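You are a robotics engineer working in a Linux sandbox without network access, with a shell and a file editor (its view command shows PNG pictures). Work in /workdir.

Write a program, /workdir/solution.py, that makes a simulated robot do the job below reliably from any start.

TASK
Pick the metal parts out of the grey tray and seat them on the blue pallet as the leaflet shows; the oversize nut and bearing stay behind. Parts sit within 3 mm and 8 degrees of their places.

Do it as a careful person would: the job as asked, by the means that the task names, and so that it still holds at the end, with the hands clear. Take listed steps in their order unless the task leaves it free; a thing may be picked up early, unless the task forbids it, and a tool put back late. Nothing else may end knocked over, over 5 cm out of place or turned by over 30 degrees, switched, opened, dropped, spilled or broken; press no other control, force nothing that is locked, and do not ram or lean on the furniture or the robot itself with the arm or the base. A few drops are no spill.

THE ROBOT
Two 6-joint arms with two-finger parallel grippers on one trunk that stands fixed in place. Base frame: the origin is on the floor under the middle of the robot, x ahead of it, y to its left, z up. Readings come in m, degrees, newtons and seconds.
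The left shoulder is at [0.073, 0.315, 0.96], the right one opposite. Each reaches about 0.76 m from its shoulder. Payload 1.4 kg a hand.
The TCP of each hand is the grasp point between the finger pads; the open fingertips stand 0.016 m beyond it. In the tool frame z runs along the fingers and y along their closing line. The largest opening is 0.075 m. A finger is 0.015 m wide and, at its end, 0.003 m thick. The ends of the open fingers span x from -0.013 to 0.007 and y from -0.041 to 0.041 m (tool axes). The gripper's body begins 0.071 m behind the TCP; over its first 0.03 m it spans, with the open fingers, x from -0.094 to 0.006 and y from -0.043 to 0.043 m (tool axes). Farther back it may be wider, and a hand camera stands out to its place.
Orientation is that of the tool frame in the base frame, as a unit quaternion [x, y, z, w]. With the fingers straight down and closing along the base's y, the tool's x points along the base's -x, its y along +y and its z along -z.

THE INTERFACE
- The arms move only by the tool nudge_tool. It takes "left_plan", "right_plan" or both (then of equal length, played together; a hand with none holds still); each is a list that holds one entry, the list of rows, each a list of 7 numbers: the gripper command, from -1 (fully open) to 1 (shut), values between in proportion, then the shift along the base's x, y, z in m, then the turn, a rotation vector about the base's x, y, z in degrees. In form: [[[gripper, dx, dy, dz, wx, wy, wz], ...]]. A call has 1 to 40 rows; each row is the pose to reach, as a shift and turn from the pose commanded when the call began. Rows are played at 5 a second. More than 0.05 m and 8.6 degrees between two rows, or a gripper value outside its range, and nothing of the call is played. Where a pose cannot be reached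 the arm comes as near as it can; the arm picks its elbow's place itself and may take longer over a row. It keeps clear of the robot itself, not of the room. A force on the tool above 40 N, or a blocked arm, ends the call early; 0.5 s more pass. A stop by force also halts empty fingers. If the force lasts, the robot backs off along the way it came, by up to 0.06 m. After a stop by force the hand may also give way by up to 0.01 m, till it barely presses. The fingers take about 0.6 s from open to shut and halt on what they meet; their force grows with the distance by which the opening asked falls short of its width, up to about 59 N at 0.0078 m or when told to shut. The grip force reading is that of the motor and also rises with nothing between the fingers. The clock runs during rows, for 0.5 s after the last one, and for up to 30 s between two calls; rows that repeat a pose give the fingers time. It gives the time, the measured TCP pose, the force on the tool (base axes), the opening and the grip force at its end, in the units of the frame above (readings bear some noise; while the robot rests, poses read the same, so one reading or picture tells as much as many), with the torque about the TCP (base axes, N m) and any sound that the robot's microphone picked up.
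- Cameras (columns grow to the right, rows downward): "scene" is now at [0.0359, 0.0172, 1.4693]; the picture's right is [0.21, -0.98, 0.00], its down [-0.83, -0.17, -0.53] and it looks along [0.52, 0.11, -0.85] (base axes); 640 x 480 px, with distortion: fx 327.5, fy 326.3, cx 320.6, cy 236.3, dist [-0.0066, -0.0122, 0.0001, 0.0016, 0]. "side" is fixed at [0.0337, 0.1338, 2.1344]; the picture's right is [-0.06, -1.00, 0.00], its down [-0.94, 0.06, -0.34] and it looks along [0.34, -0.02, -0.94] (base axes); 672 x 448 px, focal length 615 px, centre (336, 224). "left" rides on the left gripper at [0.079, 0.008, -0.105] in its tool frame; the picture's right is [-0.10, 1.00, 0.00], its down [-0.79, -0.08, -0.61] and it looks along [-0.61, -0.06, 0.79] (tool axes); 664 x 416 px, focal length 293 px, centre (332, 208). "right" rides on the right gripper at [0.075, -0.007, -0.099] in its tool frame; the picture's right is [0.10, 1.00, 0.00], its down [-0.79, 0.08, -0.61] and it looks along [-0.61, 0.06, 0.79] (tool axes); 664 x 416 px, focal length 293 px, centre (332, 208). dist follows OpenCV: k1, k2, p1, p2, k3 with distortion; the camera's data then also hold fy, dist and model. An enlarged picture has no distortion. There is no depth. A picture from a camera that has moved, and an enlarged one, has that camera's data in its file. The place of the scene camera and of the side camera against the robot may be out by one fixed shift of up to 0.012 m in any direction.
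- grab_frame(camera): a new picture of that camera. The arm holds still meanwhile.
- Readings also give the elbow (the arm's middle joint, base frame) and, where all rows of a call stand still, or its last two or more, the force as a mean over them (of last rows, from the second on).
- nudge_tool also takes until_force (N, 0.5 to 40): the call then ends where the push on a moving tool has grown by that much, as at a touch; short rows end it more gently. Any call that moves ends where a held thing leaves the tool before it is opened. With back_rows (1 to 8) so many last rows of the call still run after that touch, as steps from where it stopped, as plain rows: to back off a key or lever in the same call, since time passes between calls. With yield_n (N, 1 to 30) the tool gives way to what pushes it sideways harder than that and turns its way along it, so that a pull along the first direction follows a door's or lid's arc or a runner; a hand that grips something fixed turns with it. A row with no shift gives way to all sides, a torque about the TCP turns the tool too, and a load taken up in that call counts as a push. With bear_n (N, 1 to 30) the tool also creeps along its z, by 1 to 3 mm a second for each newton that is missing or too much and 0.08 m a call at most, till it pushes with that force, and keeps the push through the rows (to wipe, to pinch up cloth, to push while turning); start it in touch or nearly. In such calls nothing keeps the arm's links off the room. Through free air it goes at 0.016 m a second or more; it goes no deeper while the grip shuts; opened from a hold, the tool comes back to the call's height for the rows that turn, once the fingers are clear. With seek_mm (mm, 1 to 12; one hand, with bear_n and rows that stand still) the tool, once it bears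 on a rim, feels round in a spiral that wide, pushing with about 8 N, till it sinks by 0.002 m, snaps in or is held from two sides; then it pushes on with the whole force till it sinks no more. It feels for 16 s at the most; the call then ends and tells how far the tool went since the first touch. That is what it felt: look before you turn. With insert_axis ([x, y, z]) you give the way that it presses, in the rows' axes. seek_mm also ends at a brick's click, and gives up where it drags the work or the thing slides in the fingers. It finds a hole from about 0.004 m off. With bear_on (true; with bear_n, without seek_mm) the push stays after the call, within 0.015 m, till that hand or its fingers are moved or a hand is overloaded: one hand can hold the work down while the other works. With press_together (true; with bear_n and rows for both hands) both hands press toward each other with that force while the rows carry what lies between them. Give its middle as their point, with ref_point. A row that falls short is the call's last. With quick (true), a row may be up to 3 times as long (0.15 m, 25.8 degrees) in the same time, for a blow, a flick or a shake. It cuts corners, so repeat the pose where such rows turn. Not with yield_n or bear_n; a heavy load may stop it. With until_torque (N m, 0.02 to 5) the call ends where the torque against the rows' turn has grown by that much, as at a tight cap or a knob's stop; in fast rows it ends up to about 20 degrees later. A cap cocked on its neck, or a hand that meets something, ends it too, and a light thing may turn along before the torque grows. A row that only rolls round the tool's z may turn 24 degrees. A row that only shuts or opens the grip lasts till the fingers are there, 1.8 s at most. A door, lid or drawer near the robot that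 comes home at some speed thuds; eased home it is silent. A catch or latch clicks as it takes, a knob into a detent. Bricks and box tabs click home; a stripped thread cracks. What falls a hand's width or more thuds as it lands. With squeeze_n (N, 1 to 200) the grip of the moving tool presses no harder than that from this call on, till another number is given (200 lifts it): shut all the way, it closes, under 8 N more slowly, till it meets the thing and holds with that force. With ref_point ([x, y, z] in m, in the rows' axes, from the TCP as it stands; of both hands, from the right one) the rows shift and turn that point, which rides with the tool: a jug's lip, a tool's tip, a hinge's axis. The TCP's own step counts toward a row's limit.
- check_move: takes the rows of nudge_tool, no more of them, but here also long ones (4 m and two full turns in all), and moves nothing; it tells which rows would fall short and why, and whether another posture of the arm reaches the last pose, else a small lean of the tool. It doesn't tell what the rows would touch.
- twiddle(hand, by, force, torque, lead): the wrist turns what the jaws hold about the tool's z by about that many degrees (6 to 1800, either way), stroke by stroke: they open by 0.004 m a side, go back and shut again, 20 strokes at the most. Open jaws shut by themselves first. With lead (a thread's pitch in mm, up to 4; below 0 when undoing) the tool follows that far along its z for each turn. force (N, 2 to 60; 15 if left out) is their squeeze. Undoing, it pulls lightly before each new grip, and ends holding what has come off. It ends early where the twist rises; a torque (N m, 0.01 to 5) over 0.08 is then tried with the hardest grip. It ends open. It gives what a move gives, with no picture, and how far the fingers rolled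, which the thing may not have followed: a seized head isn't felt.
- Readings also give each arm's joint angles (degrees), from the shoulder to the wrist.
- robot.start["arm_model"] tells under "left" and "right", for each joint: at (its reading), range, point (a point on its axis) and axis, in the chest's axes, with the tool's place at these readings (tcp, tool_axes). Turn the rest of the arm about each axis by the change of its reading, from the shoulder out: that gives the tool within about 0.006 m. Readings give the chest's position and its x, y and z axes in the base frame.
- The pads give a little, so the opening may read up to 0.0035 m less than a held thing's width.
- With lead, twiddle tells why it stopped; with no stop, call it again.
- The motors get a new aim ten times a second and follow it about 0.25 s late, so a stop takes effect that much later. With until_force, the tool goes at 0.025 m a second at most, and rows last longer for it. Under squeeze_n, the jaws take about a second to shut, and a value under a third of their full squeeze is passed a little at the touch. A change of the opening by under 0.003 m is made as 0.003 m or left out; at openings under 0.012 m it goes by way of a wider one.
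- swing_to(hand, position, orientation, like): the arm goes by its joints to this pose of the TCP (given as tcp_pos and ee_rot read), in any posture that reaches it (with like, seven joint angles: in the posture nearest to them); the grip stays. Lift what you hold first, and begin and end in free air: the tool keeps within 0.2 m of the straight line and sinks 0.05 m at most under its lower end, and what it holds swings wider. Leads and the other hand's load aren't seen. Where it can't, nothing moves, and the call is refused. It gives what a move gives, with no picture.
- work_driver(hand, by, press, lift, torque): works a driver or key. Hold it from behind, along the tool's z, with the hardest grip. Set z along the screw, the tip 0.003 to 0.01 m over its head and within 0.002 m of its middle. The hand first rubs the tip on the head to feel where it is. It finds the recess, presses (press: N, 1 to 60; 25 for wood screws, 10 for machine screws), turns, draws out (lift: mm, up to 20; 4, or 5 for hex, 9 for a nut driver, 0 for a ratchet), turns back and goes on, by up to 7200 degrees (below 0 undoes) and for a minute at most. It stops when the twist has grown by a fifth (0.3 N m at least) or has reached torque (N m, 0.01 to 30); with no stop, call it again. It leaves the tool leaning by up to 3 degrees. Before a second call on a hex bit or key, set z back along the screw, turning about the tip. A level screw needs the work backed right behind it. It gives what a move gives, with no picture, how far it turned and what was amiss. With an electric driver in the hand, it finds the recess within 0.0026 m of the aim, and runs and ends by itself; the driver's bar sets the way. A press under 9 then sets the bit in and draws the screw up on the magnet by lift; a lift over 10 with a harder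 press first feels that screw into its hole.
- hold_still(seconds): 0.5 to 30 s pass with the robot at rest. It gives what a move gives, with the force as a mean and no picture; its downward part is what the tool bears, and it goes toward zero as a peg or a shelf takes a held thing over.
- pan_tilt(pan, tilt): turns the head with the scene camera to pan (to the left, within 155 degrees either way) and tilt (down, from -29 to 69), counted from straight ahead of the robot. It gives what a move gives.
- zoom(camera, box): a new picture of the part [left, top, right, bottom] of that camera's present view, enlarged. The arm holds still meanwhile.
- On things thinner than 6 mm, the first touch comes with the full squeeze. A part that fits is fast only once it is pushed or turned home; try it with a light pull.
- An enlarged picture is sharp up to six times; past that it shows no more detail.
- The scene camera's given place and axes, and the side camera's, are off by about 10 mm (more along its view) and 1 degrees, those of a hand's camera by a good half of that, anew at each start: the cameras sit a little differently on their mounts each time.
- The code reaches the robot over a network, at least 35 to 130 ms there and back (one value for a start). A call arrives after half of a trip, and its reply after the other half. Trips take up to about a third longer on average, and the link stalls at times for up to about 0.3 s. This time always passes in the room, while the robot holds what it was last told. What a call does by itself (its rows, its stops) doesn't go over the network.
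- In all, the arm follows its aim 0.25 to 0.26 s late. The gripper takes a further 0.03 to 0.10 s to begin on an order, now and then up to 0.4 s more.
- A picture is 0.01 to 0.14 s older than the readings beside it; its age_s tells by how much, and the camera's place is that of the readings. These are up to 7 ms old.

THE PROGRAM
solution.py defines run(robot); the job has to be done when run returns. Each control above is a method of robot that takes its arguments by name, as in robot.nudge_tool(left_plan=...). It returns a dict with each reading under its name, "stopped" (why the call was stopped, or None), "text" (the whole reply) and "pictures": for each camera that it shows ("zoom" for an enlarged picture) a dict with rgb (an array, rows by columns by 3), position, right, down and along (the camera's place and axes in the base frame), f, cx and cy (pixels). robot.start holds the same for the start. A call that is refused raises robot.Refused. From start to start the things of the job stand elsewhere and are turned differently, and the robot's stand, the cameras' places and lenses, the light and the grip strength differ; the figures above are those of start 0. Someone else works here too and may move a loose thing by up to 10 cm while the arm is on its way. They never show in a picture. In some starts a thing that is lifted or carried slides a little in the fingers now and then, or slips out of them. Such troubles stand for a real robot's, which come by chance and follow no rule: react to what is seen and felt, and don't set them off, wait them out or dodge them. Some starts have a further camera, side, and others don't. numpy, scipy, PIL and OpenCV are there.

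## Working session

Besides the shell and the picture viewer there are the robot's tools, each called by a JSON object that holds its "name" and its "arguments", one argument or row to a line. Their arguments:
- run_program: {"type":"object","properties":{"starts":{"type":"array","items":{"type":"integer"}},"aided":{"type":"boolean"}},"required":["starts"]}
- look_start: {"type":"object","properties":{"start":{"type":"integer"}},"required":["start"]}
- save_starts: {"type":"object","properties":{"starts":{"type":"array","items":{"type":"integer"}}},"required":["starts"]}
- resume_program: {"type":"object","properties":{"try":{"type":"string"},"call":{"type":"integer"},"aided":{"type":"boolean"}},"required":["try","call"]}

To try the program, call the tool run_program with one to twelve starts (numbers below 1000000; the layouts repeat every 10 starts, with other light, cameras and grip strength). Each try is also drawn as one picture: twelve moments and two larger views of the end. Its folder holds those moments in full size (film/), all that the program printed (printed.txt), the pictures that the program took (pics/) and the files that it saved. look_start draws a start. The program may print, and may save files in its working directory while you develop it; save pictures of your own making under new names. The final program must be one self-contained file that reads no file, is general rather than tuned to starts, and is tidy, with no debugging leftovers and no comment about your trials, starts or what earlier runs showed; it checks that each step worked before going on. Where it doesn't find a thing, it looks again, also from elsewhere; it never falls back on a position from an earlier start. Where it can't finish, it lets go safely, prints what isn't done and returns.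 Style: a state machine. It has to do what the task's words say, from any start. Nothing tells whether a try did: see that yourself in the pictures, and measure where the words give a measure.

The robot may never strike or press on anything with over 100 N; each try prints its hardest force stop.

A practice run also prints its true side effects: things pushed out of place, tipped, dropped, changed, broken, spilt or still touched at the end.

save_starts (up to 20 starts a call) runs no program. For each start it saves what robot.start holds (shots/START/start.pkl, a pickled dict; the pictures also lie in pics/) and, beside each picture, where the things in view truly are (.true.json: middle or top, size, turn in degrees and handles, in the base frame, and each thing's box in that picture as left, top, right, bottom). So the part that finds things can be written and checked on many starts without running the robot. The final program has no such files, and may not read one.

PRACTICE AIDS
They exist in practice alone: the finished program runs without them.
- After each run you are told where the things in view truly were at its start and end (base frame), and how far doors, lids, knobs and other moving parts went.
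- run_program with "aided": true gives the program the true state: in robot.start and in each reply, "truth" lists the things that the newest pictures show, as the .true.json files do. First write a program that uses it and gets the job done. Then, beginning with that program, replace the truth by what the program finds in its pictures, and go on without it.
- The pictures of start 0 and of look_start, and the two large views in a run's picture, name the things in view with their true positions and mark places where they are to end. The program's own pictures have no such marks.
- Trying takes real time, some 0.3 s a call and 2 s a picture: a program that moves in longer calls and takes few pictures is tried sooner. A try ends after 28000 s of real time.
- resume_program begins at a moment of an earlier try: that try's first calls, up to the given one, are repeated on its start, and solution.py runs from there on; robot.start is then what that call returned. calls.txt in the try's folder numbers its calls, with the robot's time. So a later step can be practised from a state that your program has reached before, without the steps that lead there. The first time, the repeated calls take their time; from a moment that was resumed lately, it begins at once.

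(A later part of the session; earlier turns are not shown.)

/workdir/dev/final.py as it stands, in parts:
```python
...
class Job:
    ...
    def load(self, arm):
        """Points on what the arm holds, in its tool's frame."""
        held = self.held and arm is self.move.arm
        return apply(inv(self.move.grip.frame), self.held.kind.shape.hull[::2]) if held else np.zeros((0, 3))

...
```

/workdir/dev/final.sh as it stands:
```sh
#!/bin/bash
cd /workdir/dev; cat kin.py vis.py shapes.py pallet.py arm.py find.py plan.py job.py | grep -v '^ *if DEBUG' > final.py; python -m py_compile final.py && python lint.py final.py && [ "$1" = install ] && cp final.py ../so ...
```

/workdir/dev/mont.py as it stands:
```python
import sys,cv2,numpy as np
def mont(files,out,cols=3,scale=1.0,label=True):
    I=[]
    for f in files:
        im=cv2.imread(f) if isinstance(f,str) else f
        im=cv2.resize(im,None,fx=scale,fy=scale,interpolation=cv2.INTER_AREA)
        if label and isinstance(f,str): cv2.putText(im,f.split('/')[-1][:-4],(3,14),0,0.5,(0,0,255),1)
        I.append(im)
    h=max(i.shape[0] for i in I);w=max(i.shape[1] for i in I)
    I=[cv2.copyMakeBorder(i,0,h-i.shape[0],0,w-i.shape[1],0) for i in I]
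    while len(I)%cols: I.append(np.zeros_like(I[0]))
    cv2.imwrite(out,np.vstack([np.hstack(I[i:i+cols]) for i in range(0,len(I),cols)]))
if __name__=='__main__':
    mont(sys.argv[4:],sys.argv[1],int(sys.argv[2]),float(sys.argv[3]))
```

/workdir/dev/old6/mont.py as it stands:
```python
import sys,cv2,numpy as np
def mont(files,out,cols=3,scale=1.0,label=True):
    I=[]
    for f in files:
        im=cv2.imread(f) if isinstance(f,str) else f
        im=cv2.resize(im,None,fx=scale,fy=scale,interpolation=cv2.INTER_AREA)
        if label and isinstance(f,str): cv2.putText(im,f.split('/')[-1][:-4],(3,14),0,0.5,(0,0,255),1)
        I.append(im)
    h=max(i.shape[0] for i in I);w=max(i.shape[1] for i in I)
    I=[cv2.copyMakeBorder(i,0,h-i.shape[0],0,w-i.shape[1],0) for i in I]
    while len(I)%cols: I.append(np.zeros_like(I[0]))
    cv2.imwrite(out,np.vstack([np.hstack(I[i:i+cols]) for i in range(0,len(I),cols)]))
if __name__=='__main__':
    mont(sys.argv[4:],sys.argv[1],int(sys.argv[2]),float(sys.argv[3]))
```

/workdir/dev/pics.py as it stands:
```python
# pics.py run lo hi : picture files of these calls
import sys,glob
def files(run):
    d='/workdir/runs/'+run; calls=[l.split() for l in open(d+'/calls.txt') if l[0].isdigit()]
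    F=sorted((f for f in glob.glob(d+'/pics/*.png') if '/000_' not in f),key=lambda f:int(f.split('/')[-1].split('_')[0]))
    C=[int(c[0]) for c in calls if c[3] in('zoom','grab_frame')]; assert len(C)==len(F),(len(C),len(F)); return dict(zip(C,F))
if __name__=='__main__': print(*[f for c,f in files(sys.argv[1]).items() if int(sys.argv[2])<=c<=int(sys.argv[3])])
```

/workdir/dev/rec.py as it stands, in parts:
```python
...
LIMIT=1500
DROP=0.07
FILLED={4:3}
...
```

{"name": "run_program", "arguments": {
  "starts": [132,133,134,135,136,137,138,139,140,141],
  "aided": true
}}

```text
start 132: the program ran to its end; ended at 1307 s after 711 calls; force stops 0; side effects: none; picture: runs/045_start132/film.png
truly, at the start (base frame, m): kit pallet middle [0.468, -0.264, 0.761], turned 64.0 degrees; cap screw middle [0.491, 0.262, 0.812], turned 9.0 degrees; cap screw middle [0.489, 0.036, 0.812], turned -14.0 degrees; bronze bush middle [0.566, 0.275, 0.817], turned -89.0 degrees; bronze bush middle [0.494, 0.111, 0.817], turned -89.0 degrees; shaft collar middle [0.567, 0.015, 0.811], turned 111.0 degrees; shaft collar middle [0.423, 0.146, 0.811], turned -14.0 degrees; toothed pulley middle [0.487, 0.183, 0.817], turned -89.0 degrees; ball bearing middle [0.417, 0.212, 0.811], turned -89.0 degrees; steel nut middle [0.571, 0.145, 0.811], turned -75.0 degrees; steel nut middle [0.41, 0.276, 0.811], turned -48.0 degrees; parallel key middle [0.561, 0.205, 0.81], turned -27.0 degrees; parallel key middle [0.421, 0.022, 0.81], turned 15.0 degrees; oversize nut middle [0.41, 0.088, 0.813], turned -69.0 degrees; grey picking tray middle [0.485, 0.147, 0.799], turned 1.0 degrees; oversize bearing middle [0.558, 0.081, 0.811], turned -89.0 degrees
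truly, at the end (base frame, m): kit pallet middle [0.468, -0.264, 0.761], turned 64.0 degrees; cap screw middle [0.378, -0.327, 0.775], turned -46.0 degrees; cap screw middle [0.402, -0.276, 0.775], turned -68.0 degrees; bronze bush middle [0.46, -0.158, 0.777], turned -107.0 degrees; bronze bush middle [0.433, -0.213, 0.777], turned -126.0 degrees; shaft collar middle [0.451, -0.3, 0.772], turned 79.0 degrees; shaft collar middle [0.427, -0.35, 0.772], turned -114.0 degrees; toothed pulley middle [0.48, -0.24, 0.778], turned -72.0 degrees; ball bearing middle [0.507, -0.18, 0.767], turned 101.0 degrees; steel nut middle [0.497, -0.328, 0.766], turned -116.0 degrees; steel nut middle [0.475, -0.375, 0.766], turned -116.0 degrees; parallel key middle [0.555, -0.207, 0.767], turned 64.0 degrees; parallel key middle [0.525, -0.272, 0.767], turned 64.0 degrees
All twelve parts are seated.
real 1487 cpu 257

start 133: the program ran to its end; ended at 1161 s after 604 calls; force stops 0; side effects: none; picture: runs/045_start133/film.png
truly, at the start (base frame, m): kit pallet middle [0.433, -0.393, 0.761], turned 93.0 degrees; cap screw middle [0.474, 0.161, 0.812], turned 9.0 degrees; cap screw middle [0.472, -0.065, 0.812], turned -14.0 degrees; bronze bush middle [0.549, 0.174, 0.817], turned -90.0 degrees; bronze bush middle [0.477, 0.01, 0.817], turned -90.0 degrees; shaft collar middle [0.549, -0.086, 0.811], turned 110.0 degrees; shaft collar middle [0.406, 0.045, 0.811], turned -15.0 degrees; toothed pulley middle [0.47, 0.082, 0.817], turned -90.0 degrees; ball bearing middle [0.4, 0.111, 0.811], turned -90.0 degrees; steel nut middle [0.554, 0.044, 0.811], turned -76.0 degrees; steel nut middle [0.393, 0.175, 0.811], turned -49.0 degrees; parallel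 key middle [0.544, 0.104, 0.81], turned -28.0 degrees; parallel key middle [0.403, -0.079, 0.81], turned 14.0 degrees; oversize nut middle [0.393, -0.013, 0.813], turned -70.0 degrees; oversize bearing middle [0.541, -0.02, 0.811], turned -90.0 degrees; grey picking tray middle [0.468, 0.046, 0.799], turned 0.0 degrees
truly, at the end (base frame, m): kit pallet middle [0.433, -0.393, 0.761], turned 93.0 degrees; cap screw middle [0.55, -0.129, 0.812], turned -110.0 degrees; cap screw middle [0.385, -0.491, 0.775], turned 53.0 degrees; bronze bush middle [0.374, -0.304, 0.777], turned 106.0 degrees; bronze bush middle [0.377, -0.366, 0.777], turned 128.0 degrees; shaft collar middle [0.438, -0.489, 0.772], turned -37.0 degrees; shaft collar middle [0.435, -0.433, 0.772], turned -102.0 degrees; toothed pulley middle [0.431, -0.367, 0.778], turned -153.0 degrees; ball bearing middle [0.426, -0.301, 0.767], turned -19.0 degrees; steel nut middle [0.492, -0.488, 0.766], turned -147.0 degrees; steel nut middle [0.49, -0.436, 0.766], turned -87.0 degrees; parallel key middle [0.482, -0.303, 0.767], turned 93.0 degrees; parallel key middle [0.486, -0.372, 0.767], turned -86.0 degrees
Not seated: screw.
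real 1363 cpu 221

start 134: the program ran to its end; ended at 1353 s after 759 calls; force stops 0; side effects: none; picture: runs/045_start134/film.png
truly, at the start (base frame, m): kit pallet middle [0.517, -0.282, 0.761], turned 170.0 degrees; cap screw middle [0.533, 0.283, 0.812], turned 4.0 degrees; cap screw middle [0.513, 0.058, 0.812], turned -18.0 degrees; bronze bush middle [0.609, 0.29, 0.817], turned -94.0 degrees; bronze bush middle [0.523, 0.132, 0.817], turned -94.0 degrees; shaft collar middle [0.588, 0.031, 0.811], turned 106.0 degrees; shaft collar middle [0.456, 0.173, 0.811], turned -19.0 degrees; toothed pulley middle [0.522, 0.204, 0.817], turned -94.0 degrees; ball bearing middle [0.455, 0.239, 0.811], turned -94.0 degrees; steel nut middle [0.603, 0.16, 0.811], turned -80.0 degrees; steel nut middle [0.453, 0.303, 0.811], turned -53.0 degrees; parallel key middle [0.598, 0.221, 0.81], turned -32.0 degrees; parallel key middle [0.443, 0.049, 0.81], turned 10.0 degrees; oversize nut middle [0.438, 0.116, 0.813], turned -74.0 degrees; oversize bearing middle [0.585, 0.097, 0.811], turned -94.0 degrees; grey picking tray middle [0.518, 0.168, 0.799], turned -4.0 degrees
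truly, at the end (base frame, m): kit pallet middle [0.517, -0.282, 0.761], turned 170.0 degrees; cap screw middle [0.603, -0.351, 0.775], turned 32.0 degrees; cap screw middle [0.548, -0.342, 0.775], turned 53.0 degrees; bronze bush middle [0.417, -0.319, 0.777], turned -118.0 degrees; bronze bush middle [0.478, -0.329, 0.777], turned -161.0 degrees; shaft collar middle [0.557, -0.288, 0.772], turned -120.0 degrees; shaft collar middle [0.612, -0.298, 0.772], turned -114.0 degrees; toothed pulley middle [0.491, -0.277, 0.778], turned -154.0 degrees; ball bearing middle [0.426, -0.267, 0.767], turned 163.0 degrees; steel nut middle [0.572, -0.236, 0.766], turned -70.0 degrees; steel nut middle [0.623, -0.245, 0.766], turned 170.0 degrees; parallel key middle [0.439, -0.214, 0.767], turned -10.0 degrees; parallel key middle [0.508, -0.225, 0.767], turned -10.0 degrees
All twelve parts are seated.
real 1510 cpu 249

start 135: the program ran to its end; ended at 1154 s after 656 calls; force stops 0; side effects: none; picture: runs/045_start135/film.png
truly, at the start (base frame, m): kit pallet middle [0.419, -0.241, 0.761], turned -160.0 degrees; cap screw middle [0.374, 0.344, 0.812], turned 10.0 degrees; cap screw middle [0.375, 0.118, 0.812], turned -13.0 degrees; bronze bush middle [0.448, 0.359, 0.817], turned -89.0 degrees; bronze bush middle [0.378, 0.193, 0.817], turned -89.0 degrees; shaft collar middle [0.452, 0.099, 0.811], turned 111.0 degrees; shaft collar middle [0.307, 0.228, 0.811], turned -14.0 degrees; toothed pulley middle [0.37, 0.265, 0.817], turned -89.0 degrees; ball bearing middle [0.3, 0.294, 0.811], turned -89.0 degrees; steel nut middle [0.455, 0.229, 0.811], turned -75.0 degrees; steel nut middle [0.292, 0.357, 0.811], turned -48.0 degrees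; parallel key middle [0.444, 0.289, 0.81], turned -27.0 degrees; parallel key middle [0.306, 0.104, 0.81], turned 15.0 degrees; oversize nut middle [0.295, 0.169, 0.813], turned -69.0 degrees; oversize bearing middle [0.443, 0.165, 0.811], turned -89.0 degrees; grey picking tray middle [0.369, 0.229, 0.799], turned 1.0 degrees
truly, at the end (base frame, m): kit pallet middle [0.419, -0.241, 0.761], turned -160.0 degrees; cap screw middle [0.529, -0.258, 0.775], turned 47.0 degrees; cap screw middle [0.476, -0.277, 0.775], turned -21.0 degrees; bronze bush middle [0.352, -0.324, 0.777], turned -169.0 degrees; bronze bush middle [0.411, -0.302, 0.777], turned -145.0 degrees; shaft collar middle [0.509, -0.208, 0.772], turned 11.0 degrees; shaft collar middle [0.457, -0.227, 0.772], turned -101.0 degrees; toothed pulley middle [0.395, -0.25, 0.778], turned -162.0 degrees; ball bearing middle [0.334, -0.274, 0.767], turned 113.0 degrees; steel nut middle [0.443, -0.175, 0.766], turned 140.0 degrees; steel nut middle [0.493, -0.155, 0.766], turned -40.0 degrees; parallel key middle [0.318, -0.221, 0.767], turned 20.0 degrees; parallel key middle [0.383, -0.196, 0.767], turned 20.0 degrees; grey picking tray middle [0.369, 0.229, 0.799], turned 1.0 degrees; oversize nut middle [0.295, 0.17, 0.813], turned -69.0 degrees
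All twelve parts are seated.
real 1467 cpu 246

start 136: the program ran to its end; ended at 1202 s after 685 calls; force stops 0; side effects: none; picture: runs/045_start136/film.png
truly, at the start (base frame, m): kit pallet middle [0.506, -0.187, 0.761], turned -23.0 degrees; cap screw middle [0.479, 0.346, 0.812], turned 15.0 degrees; cap screw middle [0.502, 0.122, 0.812], turned -8.0 degrees; bronze bush middle [0.553, 0.368, 0.817], turned -83.0 degrees; bronze bush middle [0.499, 0.196, 0.817], turned -83.0 degrees; shaft collar middle [0.581, 0.11, 0.811], turned 117.0 degrees; shaft collar middle [0.425, 0.224, 0.811], turned -8.0 degrees; toothed pulley middle [0.484, 0.267, 0.817], turned -83.0 degrees; ball bearing middle [0.411, 0.289, 0.811], turned -83.0 degrees; steel nut middle [0.572, 0.239, 0.811], turned -69.0 degrees; steel nut middle [0.397, 0.352, 0.811], turned -42.0 degrees; parallel key middle [0.555, 0.298, 0.81], turned -21.0 degrees; parallel key middle [0.435, 0.1, 0.81], turned 21.0 degrees; oversize nut middle [0.418, 0.165, 0.813], turned -63.0 degrees; oversize bearing middle [0.566, 0.174, 0.811], turned -83.0 degrees; grey picking tray middle [0.486, 0.231, 0.799], turned 7.0 degrees
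truly, at the end (base frame, m): kit pallet middle [0.506, -0.187, 0.761], turned -23.0 degrees; cap screw middle [0.49, -0.122, 0.775], turned 123.0 degrees; cap screw middle [0.439, -0.1, 0.775], turned 12.0 degrees; bronze bush middle [0.612, -0.173, 0.777], turned -150.0 degrees; bronze bush middle [0.555, -0.149, 0.777], turned -2.0 degrees; shaft collar middle [0.418, -0.15, 0.772], turned 137.0 degrees; shaft collar middle [0.469, -0.172, 0.772], turned 7.0 degrees; toothed pulley middle [0.53, -0.198, 0.778], turned 8.0 degrees; ball bearing middle [0.592, -0.221, 0.767], turned 164.0 degrees; steel nut middle [0.395, -0.199, 0.766], turned -143.0 degrees; steel nut middle [0.443, -0.219, 0.766], turned 37.0 degrees; parallel key middle [0.567, -0.271, 0.767], turned -24.0 degrees; parallel key middle [0.502, -0.245, 0.767], turned -23.0 degrees
All twelve parts are seated.
real 1418 cpu 242

start 137: the program ran to its end; ended at 1139 s after 630 calls; force stops 0; side effects: none; picture: runs/045_start137/film.png
truly, at the start (base frame, m): kit pallet middle [0.433, -0.335, 0.761], turned -11.0 degrees; cap screw middle [0.47, 0.166, 0.812], turned 6.0 degrees; cap screw middle [0.458, -0.06, 0.812], turned -16.0 degrees; bronze bush middle [0.546, 0.176, 0.817], turned -92.0 degrees; bronze bush middle [0.466, 0.015, 0.817], turned -92.0 degrees; shaft collar middle [0.535, -0.084, 0.811], turned 108.0 degrees; shaft collar middle [0.397, 0.053, 0.811], turned -17.0 degrees; toothed pulley middle [0.462, 0.087, 0.817], turned -92.0 degrees; ball bearing middle [0.393, 0.119, 0.811], turned -92.0 degrees; steel nut middle [0.545, 0.046, 0.811], turned -78.0 degrees; steel nut middle [0.39, 0.183, 0.811], turned -51.0 degrees; parallel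 key middle [0.537, 0.106, 0.81], turned -30.0 degrees; parallel key middle [0.389, -0.071, 0.81], turned 12.0 degrees; oversize nut middle [0.381, -0.004, 0.813], turned -72.0 degrees; oversize bearing middle [0.529, -0.017, 0.811], turned -92.0 degrees; grey picking tray middle [0.459, 0.051, 0.799], turned -2.0 degrees
truly, at the end (base frame, m): kit pallet middle [0.433, -0.335, 0.761], turned -11.0 degrees; cap screw middle [0.349, -0.264, 0.775], turned -29.0 degrees; cap screw middle [0.404, -0.273, 0.775], turned -91.0 degrees; bronze bush middle [0.533, -0.299, 0.777], turned -151.0 degrees; bronze bush middle [0.472, -0.288, 0.777], turned -20.0 degrees; shaft collar middle [0.393, -0.327, 0.772], turned -88.0 degrees; shaft collar middle [0.339, -0.316, 0.772], turned -123.0 degrees; toothed pulley middle [0.458, -0.339, 0.778], turned -71.0 degrees; ball bearing middle [0.524, -0.35, 0.767], turned -50.0 degrees; steel nut middle [0.326, -0.369, 0.766], turned 169.0 degrees; steel nut middle [0.377, -0.379, 0.766], turned 170.0 degrees; parallel key middle [0.508, -0.405, 0.767], turned -11.0 degrees; parallel key middle [0.44, -0.391, 0.767], turned -11.0 degrees
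All twelve parts are seated.
real 1426 cpu 221

start 138: the program ran to its end; ended at 1139 s after 648 calls; force stops 0; side effects: none; picture: runs/045_start138/film.png
truly, at the start (base frame, m): kit pallet middle [0.459, -0.278, 0.761], turned 152.0 degrees; cap screw middle [0.448, 0.31, 0.812], turned 9.0 degrees; cap screw middle [0.447, 0.084, 0.812], turned -14.0 degrees; bronze bush middle [0.523, 0.324, 0.817], turned -89.0 degrees; bronze bush middle [0.451, 0.159, 0.817], turned -89.0 degrees; shaft collar middle [0.524, 0.064, 0.811], turned 111.0 degrees; shaft collar middle [0.381, 0.195, 0.811], turned -14.0 degrees; toothed pulley middle [0.444, 0.231, 0.817], turned -89.0 degrees; ball bearing middle [0.374, 0.26, 0.811], turned -89.0 degrees; steel nut middle [0.529, 0.194, 0.811], turned -75.0 degrees; steel nut middle [0.367, 0.324, 0.811], turned -48.0 degrees; parallel key middle [0.518, 0.254, 0.81], turned -27.0 degrees; parallel key middle [0.378, 0.071, 0.81], turned 15.0 degrees; oversize nut middle [0.367, 0.136, 0.813], turned -69.0 degrees; oversize bearing middle [0.515, 0.13, 0.811], turned -89.0 degrees; grey picking tray middle [0.443, 0.195, 0.799], turned 1.0 degrees
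truly, at the end (base frame, m): kit pallet middle [0.459, -0.278, 0.761], turned 152.0 degrees; cap screw middle [0.519, -0.371, 0.775], turned 87.0 degrees; cap screw middle [0.469, -0.344, 0.775], turned 66.0 degrees; bronze bush middle [0.352, -0.283, 0.777], turned 33.0 degrees; bronze bush middle [0.408, -0.312, 0.777], turned -135.0 degrees; shaft collar middle [0.494, -0.297, 0.772], turned 119.0 degrees; shaft collar middle [0.543, -0.323, 0.772], turned -138.0 degrees; toothed pulley middle [0.436, -0.267, 0.778], turned -91.0 degrees; ball bearing middle [0.376, -0.237, 0.767], turned -9.0 degrees; steel nut middle [0.525, -0.253, 0.766], turned -88.0 degrees; steel nut middle [0.571, -0.276, 0.766], turned 32.0 degrees; parallel key middle [0.407, -0.19, 0.767], turned -28.0 degrees; parallel key middle [0.468, -0.221, 0.767], turned -28.0 degrees; oversize nut middle [0.367, 0.136, 0.813], turned -69.0 degrees; grey picking tray middle [0.443, 0.195, 0.799], turned 1.0 degrees
All twelve parts are seated.
real 1379 cpu 229

start 139: the program ran to its end; ended at 877 s after 492 calls; force stops 0; side effects: none; picture: runs/045_start139/film.png
truly, at the start (base frame, m): kit pallet middle [0.432, -0.32, 0.761], turned 145.0 degrees; cap screw middle [0.43, 0.218, 0.812], turned 6.0 degrees; cap screw middle [0.417, -0.008, 0.812], turned -17.0 degrees; bronze bush middle [0.505, 0.228, 0.817], turned -92.0 degrees; bronze bush middle [0.425, 0.067, 0.817], turned -92.0 degrees; shaft collar middle [0.493, -0.032, 0.811], turned 108.0 degrees; shaft collar middle [0.357, 0.106, 0.811], turned -17.0 degrees; toothed pulley middle [0.422, 0.139, 0.817], turned -92.0 degrees; ball bearing middle [0.353, 0.172, 0.811], turned -92.0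 degrees; steel nut middle [0.504, 0.098, 0.811], turned -78.0 degrees; steel nut middle [0.35, 0.236, 0.811], turned -51.0 degrees; parallel key middle [0.497, 0.158, 0.81], turned -30.0 degrees; parallel key middle [0.348, -0.018, 0.81], turned 12.0 degrees; oversize nut middle [0.34, 0.048, 0.813], turned -72.0 degrees; oversize bearing middle [0.488, 0.034, 0.811], turned -92.0 degrees; grey picking tray middle [0.418, 0.103, 0.799], turned -2.0 degrees
truly, at the end (base frame, m): kit pallet middle [0.432, -0.32, 0.761], turned 145.0 degrees; cap screw middle [0.434, -0.387, 0.775], turned 97.0 degrees; cap screw middle [0.48, -0.419, 0.775], turned -31.0 degrees; bronze bush middle [0.325, -0.312, 0.777], turned -66.0 degrees; bronze bush middle [0.376, -0.347, 0.777], turned 84.0 degrees; shaft collar middle [0.464, -0.343, 0.772], turned -13.0 degrees; shaft collar middle [0.51, -0.374, 0.772], turned -69.0 degrees; toothed pulley middle [0.411, -0.305, 0.778], turned -144.0 degrees; ball bearing middle [0.355, -0.27, 0.767], turned -121.0 degrees; steel nut middle [0.543, -0.331, 0.766], turned -95.0 degrees; steel nut middle [0.501, -0.302, 0.766], turned -95.0 degrees; parallel key middle [0.39, -0.225, 0.767], turned -36.0 degrees; parallel key middle [0.447, -0.265, 0.767], turned -35.0 degrees
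All twelve parts are seated.
real 1110 cpu 176

start 140: the program ran to its end; ended at 1194 s after 665 calls; force stops 0; side effects: none; picture: runs/045_start140/film.png
truly, at the start (base frame, m): kit pallet middle [0.513, -0.117, 0.761], turned -43.0 degrees; cap screw middle [0.521, 0.417, 0.812], turned 16.0 degrees; cap screw middle [0.548, 0.193, 0.812], turned -7.0 degrees; bronze bush middle [0.594, 0.44, 0.817], turned -82.0 degrees; bronze bush middle [0.543, 0.267, 0.817], turned -82.0 degrees; shaft collar middle [0.627, 0.182, 0.811], turned 118.0 degrees; shaft collar middle [0.468, 0.294, 0.811], turned -7.0 degrees; toothed pulley middle [0.527, 0.338, 0.817], turned -82.0 degrees; ball bearing middle [0.454, 0.358, 0.811], turned -82.0 degrees; steel nut middle [0.615, 0.312, 0.811], turned -68.0 degrees; steel nut middle [0.439, 0.421, 0.811], turned -41.0 degrees; parallel key middle [0.597, 0.37, 0.81], turned -20.0 degrees; parallel key middle [0.481, 0.17, 0.81], turned 22.0 degrees; oversize nut middle [0.462, 0.234, 0.813], turned -62.0 degrees; grey picking tray middle [0.53, 0.302, 0.799], turned 8.0 degrees
truly, at the end (base frame, m): kit pallet middle [0.513, -0.117, 0.761], turned -43.0 degrees; cap screw middle [0.52, -0.05, 0.775], turned 44.0 degrees; cap screw middle [0.48, -0.011, 0.775], turned 22.0 degrees; bronze bush middle [0.617, -0.14, 0.777], turned -159.0 degrees; bronze bush middle [0.572, -0.098, 0.777], turned 114.0 degrees; shaft collar middle [0.483, -0.089, 0.772], turned 135.0 degrees; shaft collar middle [0.443, -0.051, 0.772], turned -174.0 degrees; toothed pulley middle [0.532, -0.134, 0.778], turned -114.0 degrees; ball bearing middle [0.581, -0.178, 0.767], turned 145.0 degrees; steel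 nut middle [0.442, -0.125, 0.766], turned 16.0 degrees; steel nut middle [0.405, -0.089, 0.766], turned -163.0 degrees; parallel key middle [0.54, -0.217, 0.767], turned -43.0 degrees; parallel key middle [0.489, -0.168, 0.767], turned -44.0 degrees; oversize nut middle [0.462, 0.234, 0.813], turned -62.0 degrees; grey picking tray middle [0.53, 0.302, 0.799], turned 8.0 degrees
All twelve parts are seated.
real 1394 cpu 217

start 141: the program ran to its end; ended at 1235 s after 670 calls; force stops 0; side effects: none; picture: runs/045_start141/film.png
truly, at the start (base frame, m): kit pallet middle [0.451, -0.28, 0.761], turned -18.0 degrees; cap screw middle [0.406, 0.22, 0.812], turned 16.0 degrees; cap screw middle [0.43, -0.004, 0.812], turned -7.0 degrees; bronze bush middle [0.479, 0.243, 0.817], turned -83.0 degrees; bronze bush middle [0.426, 0.071, 0.817], turned -83.0 degrees; shaft collar middle [0.509, -0.016, 0.811], turned 117.0 degrees; shaft collar middle [0.352, 0.098, 0.811], turned -8.0 degrees; toothed pulley middle [0.411, 0.141, 0.817], turned -83.0 degrees; ball bearing middle [0.337, 0.162, 0.811], turned -83.0 degrees; steel nut middle [0.499, 0.114, 0.811], turned -69.0 degrees; steel nut middle [0.324, 0.225, 0.811], turned -42.0 degrees; parallel key middle [0.481, 0.172, 0.81], turned -21.0 degrees; parallel key middle [0.363, -0.026, 0.81], turned 21.0 degrees; oversize nut middle [0.345, 0.038, 0.813], turned -63.0 degrees; leaflet middle [0.743, -0.211, 0.873], turned -83.0 degrees; oversize bearing middle [0.493, 0.049, 0.811], turned -83.0 degrees
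truly, at the end (base frame, m): kit pallet middle [0.451, -0.28, 0.761], turned -18.0 degrees; cap screw middle [0.43, -0.217, 0.775], turned -164.0 degrees; cap screw middle [0.376, -0.199, 0.775], turned 1.0 degrees; bronze bush middle [0.555, -0.256, 0.777], turned -140.0 degrees; bronze bush middle [0.496, -0.237, 0.777], turned -73.0 degrees; shaft collar middle [0.412, -0.268, 0.772], turned -79.0 degrees; shaft collar middle [0.359, -0.251, 0.772], turned -6.0 degrees; toothed pulley middle [0.475, -0.288, 0.778], turned -141.0 degrees; ball bearing middle [0.539, -0.305, 0.767], turned -97.0 degrees; steel nut middle [0.391, -0.318, 0.766], turned 42.0 degrees; steel nut middle [0.342, -0.302, 0.766], turned -138.0 degrees; parallel key middle [0.519, -0.359, 0.767], turned 162.0 degrees; parallel key middle [0.452, -0.337, 0.767], turned -18.0 degrees
All twelve parts are seated.
real 1442 cpu 225
```

```bash
cd /workdir/dev; export OMP_NUM_THREADS=1; sed -i 's/^DROP=0.07$/DROP=0/' rec.py; ./final.sh install; python judge.py '045_*' | cut -c1-100; grep -c DROP ../runs/045_*/log.txt | cut -d: -f2 | tr '\n' ' '; python lg.py 045_start133 60 330 | cut -c1-330
```

```text
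undefined []
unused []
unused attrs set()
long []
2286 final.py
045_start132 calls 711 OK [] [] All twelve parts are seated. real 1487 cpu 257
045_start133 calls 604 BAD ['screw 55mm z-0 t0'] [] Not seated: screw. real 1363 cpu 221
045_start134 calls 759 OK [] [] All twelve parts are seated. real 1510 cpu 249
045_start135 calls 656 OK [] [] All twelve parts are seated. real 1467 cpu 246
045_start136 calls 685 OK [] [] All twelve parts are seated. real 1418 cpu 242
045_start137 calls 630 OK [] [] All twelve parts are seated. real 1426 cpu 221
045_start138 calls 648 OK [] [] All twelve parts are seated. real 1379 cpu 229
045_start139 calls 492 OK [] [] All twelve parts are seated. real 1110 cpu 176
045_start140 calls 665 OK [] [] All twelve parts are seated. real 1394 cpu 217
045_start141 calls 670 OK [] [] All twelve parts are seated. real 1442 cpu 225
4 2 4 0 3 3 6 0 3 2 == 045_start133
P.90 P.91 
72 screw L6.9 a90 t3 j-36 @0.47,0.18,0.80 P.84 T.85 . g16.8 > L6.9 a90 t3 j-88 @0.51,0.19,0.80 P.83 d-1 
92 screw R3.7 a-50 t36 j-16 @0.51,0.18,0.80 P.81 T.50 . g16.4 > R2.5 a-50 t-50 j55 seat |DROP screw row 13 of 29 [ 545.5 -182.2 896.5]| |lose| |LOST screw 0.0 [ 397.7 -507.3 850.3]| 
113 screw R12.7 a102 t15 j-18 @0.47,-0.09,0.80 P.87 T.83 . g16.8 > R12.6 a102 t15 j-95 @0.52,-0.10,0.80 P.83 d-1 
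134 screw R6.9 a-54 t31 j93 @0.52,-0.10,0.80 P.81 T.61 . g16.4 > R3.5 a-54 t-55 j51 seat H.80 P.84 H.80 P.80 ..... i1 
163 screw 1 NONE |make_room| 
163 collar R4.5 a21 t21 j-65 @0.56,-0.09,0.80 P.87 T.76 .. g30.4 > R3.4 a21 t21 j8 @0.48,-0.06,0.80 P.84 d-1 
186 screw 1 NONE |make_room| |drag| 
186 DRAG [-6.8 34.3 0. ] R2.2 a77 t-15 j-100 @0.59,-0.12,0.80 P.90 
198 screw 1 NONE |make_room| |drag| 
198 DRAG [ 6.8 34.3 0. ] R2.2 a77 t-15 j-100 @0.59,-0.12,0.80 P.89 
210 screw 1 NONE |make_room| |drag| 
210 DRAG [ 6.8 34.3 0. ] R2.2 a77 t-15 j-100 @0.59,-0.12,0.80 P.89 
222 screw 1 NONE |make_room| |drag| 
222 DRAG [-29.1 19.4 0. ] R4.6 a-71 t15 j25 @0.59,-0.13,0.80 P.84 
232 bush R0.3 a0 t0 j-101 @0.49,0.00,0.80 P.85 T.80 . g20.7 > R0.0 a0 t0 j-9 seat H.55 P.76 H.61 P.77 . i-1 
257 bush L3.9 a11 t11 j20 @0.56,0.17,0.80 P.88 T.87 ... g21.1 > L3.4 a11 t11 j3 @0.48,0.02,0.80 P.83 d-1 
280 bush R0.3 a0 t0 j-101 @0.48,0.02,0.80 P.82 T.82 . g21.1 > R0.0 a0 t0 j-12 seat H.59 P.78 H.58 P.80 . i-0 
306 collar R0.0 a0 t0 j-30 @0.48,-0.06,0.79 P.86 T.77 . g30.8 > R0.0 a0 t0 j-10 seat H.84 P.76 H.80 P.73 . i-0
```

```bash
cd /workdir/dev; export OMP_NUM_THREADS=1; python lg.py 045_start133 480 700 | cut -c1-200; python - <<'EOF'
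import pickle,numpy as np
np.set_printoptions(precision=1,suppress=True,linewidth=200)
R=pickle.load(open('/workdir/runs/045_start133/rec.pkl','rb'))
last=None
for i,l in enumerate(R['log']):
    t=[(x['centre'],x.get('tilt'),x.get('yaw')) for x in l[2].get('truth',[]) or [] if 'screw' in x['name'] and -.2<x['centre'][1]<-.11]
    if t and t!=last: print(i,t); last=t
for i in range(186,193):
    l=R['log'][i]; print(i,l[0],np.array(l[2].get('right_tcp_pos',[0,0,0]))*1e3,l[2].get('right_force'),l[2].get('right_gripper_width'),l[2].get('stopped'), len(list(l[1].values())[0][0]) if l[0]=='nudge_tool' else '')
    if l[0]=='nudge_tool': print(np.array(list(l[1].values())[0][0])[::2,1:4].T*1e3)
EOF
python mont.py /tmp/m.png 2 0.9 ../runs/045_start133/n018[6-9]_pallet_.jpg $(python pics.py 045_start133 196 198 | cut -d' ' -f2) 
```

```text
== 045_start133
|lose| |LOST key 0.0 [ 505. -377.4 828.9]| 
490 key R0.1 a0 t0 j23 @0.42,-0.09,0.80 P.87 T.86 . g19.1 > R0.1 a0 t0 j76 seat H.88 P.75 H.82 P.77 ... i1 
518 key L4.3 a21 t21 j-6 @0.56,0.10,0.80 P.89 T.90 . g19.1 > L3.9 a21 t21 j24 @0.48,-0.06,0.80 P.79 d-0 
539 key R0.5 a0 t0 j49 @0.48,-0.06,0.80 P.87 T.88 . g19.1 > R0.4 a0 t0 j-83 seat H.90[-3 0 1 -0 0 1] P.76 H.78 P.76 . i-1 |finish| 
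568 screw 1 NONE |make_room| |drag| 
568 DRAG [-29.1 19.4 0. ] R5.2 a77 t-15 j-100 @0.60,-0.13,0.80 P.84 
580 screw 1 NONE |make_room| |drag| 
580 DRAG [-29.1 19.4 0. ] R5.1 a80 t-15 j-84 @0.59,-0.13,0.80 P.89 
592 screw 1 NONE |make_room| |drag| 
592 DRAG [-29.1 19.4 0. ] R5.1 a80 t-15 j-84 @0.59,-0.13,0.80 P.89 |swept tray ('screw', 86) 0.52 [ 568.1 -129.9 805. ]| |finish|
99 [([0.545, -0.122, 0.812], 86, -96.0)]
189 [([0.546, -0.123, 0.812], 86, -101.0)]
201 [([0.548, -0.124, 0.812], 86, -101.0)]
213 [([0.55, -0.125, 0.812], 86, -101.0)]
224 [([0.55, -0.127, 0.812], 86, -101.0)]
272 [([0.55, -0.127, 0.812], 86, -102.0)]
337 [([0.55, -0.127, 0.812], 86, -103.0)]
571 [([0.55, -0.127, 0.812], 86, -102.0)]
583 [([0.549, -0.127, 0.812], 86, -102.0)]
595 [([0.55, -0.129, 0.812], 86, -110.0)]
186 nudge_tool [ 533.4 -251.2  938.6] [0.5, 0.3, -0.1] 0.0 None 28
[[  2.3  10.4  23.4  42.7  68.   98.8 133.9 171.7 200.4 219.1 237.  261.7 289.3 309.5]
 [  0.3  -3.5  -3.8  -2.8   0.7   8.4  22.1  43.4  64.8  81.6 100.5 132.2 179.4 229.5]
 [ -3.5  -2.7  -4.6  -7.6 -11.7 -17.1 -23.9 -32.  -39.  -44.  -49.3 -57.6 -69.3 -81.2]]
187 nudge_tool [544.6 -99.8 901.9] [-7.5, -6.3, -1.5] 0.0 None 10
[[  5.3  11.1  12.1  10.7   9.2]
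 [ 24.4  69.8 107.5 134.9 149.6]
 [ -5.7 -16.3 -25.3 -31.9 -35.5]]
188 grab_frame [0. 0. 0.] None None None 
189 nudge_tool [529.9 -76.1 865.1] [-0.5, -1.3, -2.4] 0.0 None 28
[[ -1.9  -2.6  -3.6  -4.4  -4.9  -2.6  -4.5  -8.9 -11.3 -14.3 -15.8 -13.3 -13.5 -13.7]
 [ -0.5  -0.5  -0.5  -0.4  -1.3  -9.2 -13.8  -9.2   2.8  17.2  24.2  25.8  25.5  25.2]
 [ -7.8 -18.8 -33.6 -44.7 -48.3 -46.7 -57.9 -68.3 -68.3 -68.4 -68.4 -49.  -35.5 -24.3]]
190 nudge_tool [531.2 -77.8 934.5] [-4.4, -4.0, -1.3] 0.0 None 4
[[-0.5  0.8]
 [-0.6 -6.4]
 [ 6.  47.3]]
191 nudge_tool [ 298.  -494.  1017.2] [4.2, -2.5, 2.0] 0.0 None 28
[[  -0.7    0.4    2.9    3.4   -0.8  -11.8  -30.6  -57.1  -81.3  -98.9 -117.3 -145.8 -183.4 -218.5]
 [  -4.5  -17.7  -45.5  -83.8 -130.  -180.5 -231.9 -280.4 -313.  -332.5 -349.9 -372.1 -394.1 -408.4]
 [   5.     6.9   12.3   19.6   28.2   37.4   46.7   55.6   61.7   65.6   69.1   73.9   79.1   83.2]]
192 nudge_tool [ 218.3 -502.5 1024.3] [2.7, -2.9, 2.2] 0.0 None 10
[[-14.7 -40.  -59.3 -72.3 -79. ]
 [ -3.4  -7.1  -8.2  -8.   -7.6]
 [  1.3   3.3   4.5   5.1   5.4]]
```

View /tmp/m.png

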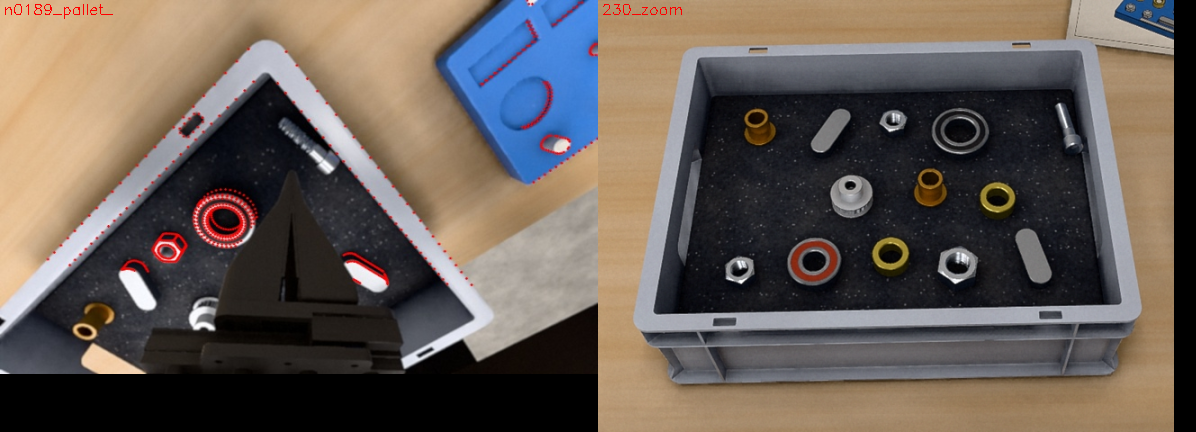

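```bash
cd /workdir; wc -l solution.py; md5sum solution.py dev/*.py | head -40; cat dev/final.sh; cat dev/meas.py; ls -d /workdir/*/ | head -30
```

```text
2286 solution.py
454d6ccbfe272f7240ae1ab6f14e4a38  solution.py
6afc18b00f6396f122fcb7d73e0aadce  dev/arm.py
f3839c6ed6daf8192ae672b39e094fe8  dev/base.py
a5ef9a10f2ab533010d3766a25b288db  dev/cal2.py
2234e54c0c5c9c9eb919ffd596a18571  dev/cal3.py
1c3d096fa8e91ab430783294a4c808df  dev/calls.py
1f22a8c4ce550eee9d3dead040841224  dev/cand_039.py
ce980f47ae379b6289c99913de01418c  dev/cmds.py
fdf040e48ef1d0c3b4b6405e71bc154f  dev/devlib.py
f357b248fc16079f5b8698495da97e50  dev/ed.py
752367b5af4172f9fdd8b47f1f57bb0b  dev/exp1.py
9f4dcf85f9ed7f982c20549718c05f69  dev/exp2.py
3a3750f1882c8be0b38b72dcfa9c76a5  dev/exp3.py
44bd99a048c3dfc8722dd83ebc579e2c  dev/exp4.py
9f8e2411966db2ba739781e3cb1d19c7  dev/exp5.py
8102d0274ed151847e6c0f7fccf01bb9  dev/exp6.py
569e0a2ffddb42dc518d67dcf2357170  dev/exp7.py
454d6ccbfe272f7240ae1ab6f14e4a38  dev/final.py
dff9219fd701484322b4f10e56e37c84  dev/find.py
4ccc2e44caf286411733915ffe13b372  dev/good_029.py
8b906f0d6cddbb5cfca243bb96d976bb  dev/job.py
1cbe85fd781c1080416a2c0cb41772ed  dev/judge.py
098fbc377bde504b0943002c4686df3c  dev/kin.py
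018ea021334c7d946bc915c6484d22a3  dev/kin0.py
e3ab5528dc5b9822936ecd8f859736ba  dev/kincal.py
af7b2a426ac089422268e259985a7e7e  dev/lg.py
98425ab80d06cbdfea4f7e99ed0528ee  dev/lint.py
b022c63eba1075148f5a75edc4386985  dev/load.py
6b4da72a0e6d00b9dab8581723501611  dev/meas.py
80f571b278592ba75099a39001b13500  dev/mont.py
e3fb9872978d17923e49552d0763749f  dev/moved.py
7f50095681b5e4ccec5280e72bf71a61  dev/palcal.py
2bab2d1e93f46711e902c54c9eae6e3e  dev/pallet.py
a1cfa6846f4b08dc23cc73f69c1a483d  dev/partcal.py
e63df0bf3d48dcff9a28d20af8aaab2d  dev/pics.py
73699dbd3467347deaef9910d36bb822  dev/plan.py
9663680721347b9b2450500784c80776  dev/rec.py
d3d0c23584e0046179e2db3c4ada4e53  dev/rp.py
51068ab53000e9fb8fec5d17eaf21cbe  dev/shapes.py
e5349c214d134cc00fb801705885d270  dev/t1.py
#!/bin/bash
cd /workdir/dev; cat kin.py vis.py shapes.py pallet.py arm.py find.py plan.py job.py | grep -v '^ *if DEBUG' > final.py; python -m py_compile final.py && python lint.py final.py && [ "$1" = install ] && cp final.py ../solution.py; wc -l final.py
# stdin: per line "start px py yaw" + 12 x "x y z" (mm) in the reply's order + yaws of nuts and keys
import sys,numpy as np
S=[[(-96,54),(-40,54)],[(30,54),(92,54)],[(-96,0),(-40,0)],[(26,0)],[(92,2)],[(-98,-54),(-46,-54)],[(18,-54),(88,-54)]]; Zs=[775.5,777.5,772,778,767,766.5,767]
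for l in sys.stdin:
    v=np.array(l.replace('|',' ').split(),float); a=np.radians(v[3]); R=np.array([[np.cos(a),-np.sin(a)],[np.sin(a),np.cos(a)]]); P=v[4:40].reshape(12,3); i=0; worst=[]
    for seats,z in zip(S,Zs):
        pts=P[i:i+len(seats)]; i+=len(seats)
        worst.append(max(min(np.linalg.norm(np.r_[v[1:3]+R@s,z]-p) for p in pts) for s in seats))
    turn=[abs((y-v[3]+m/2)%m-m/2) for y,m in zip(v[40:],(60,60,180,180))]
    print(int(v[0]),'worst mm by kind',np.round(worst,1),'worst turn',max(turn),'OK' if max(worst)<3 and max(turn)<8 else 'BAD')
/workdir/__pycache__/
/workdir/dev/
/workdir/pics/
/workdir/runs/
/workdir/shots/
/workdir/start0/
```

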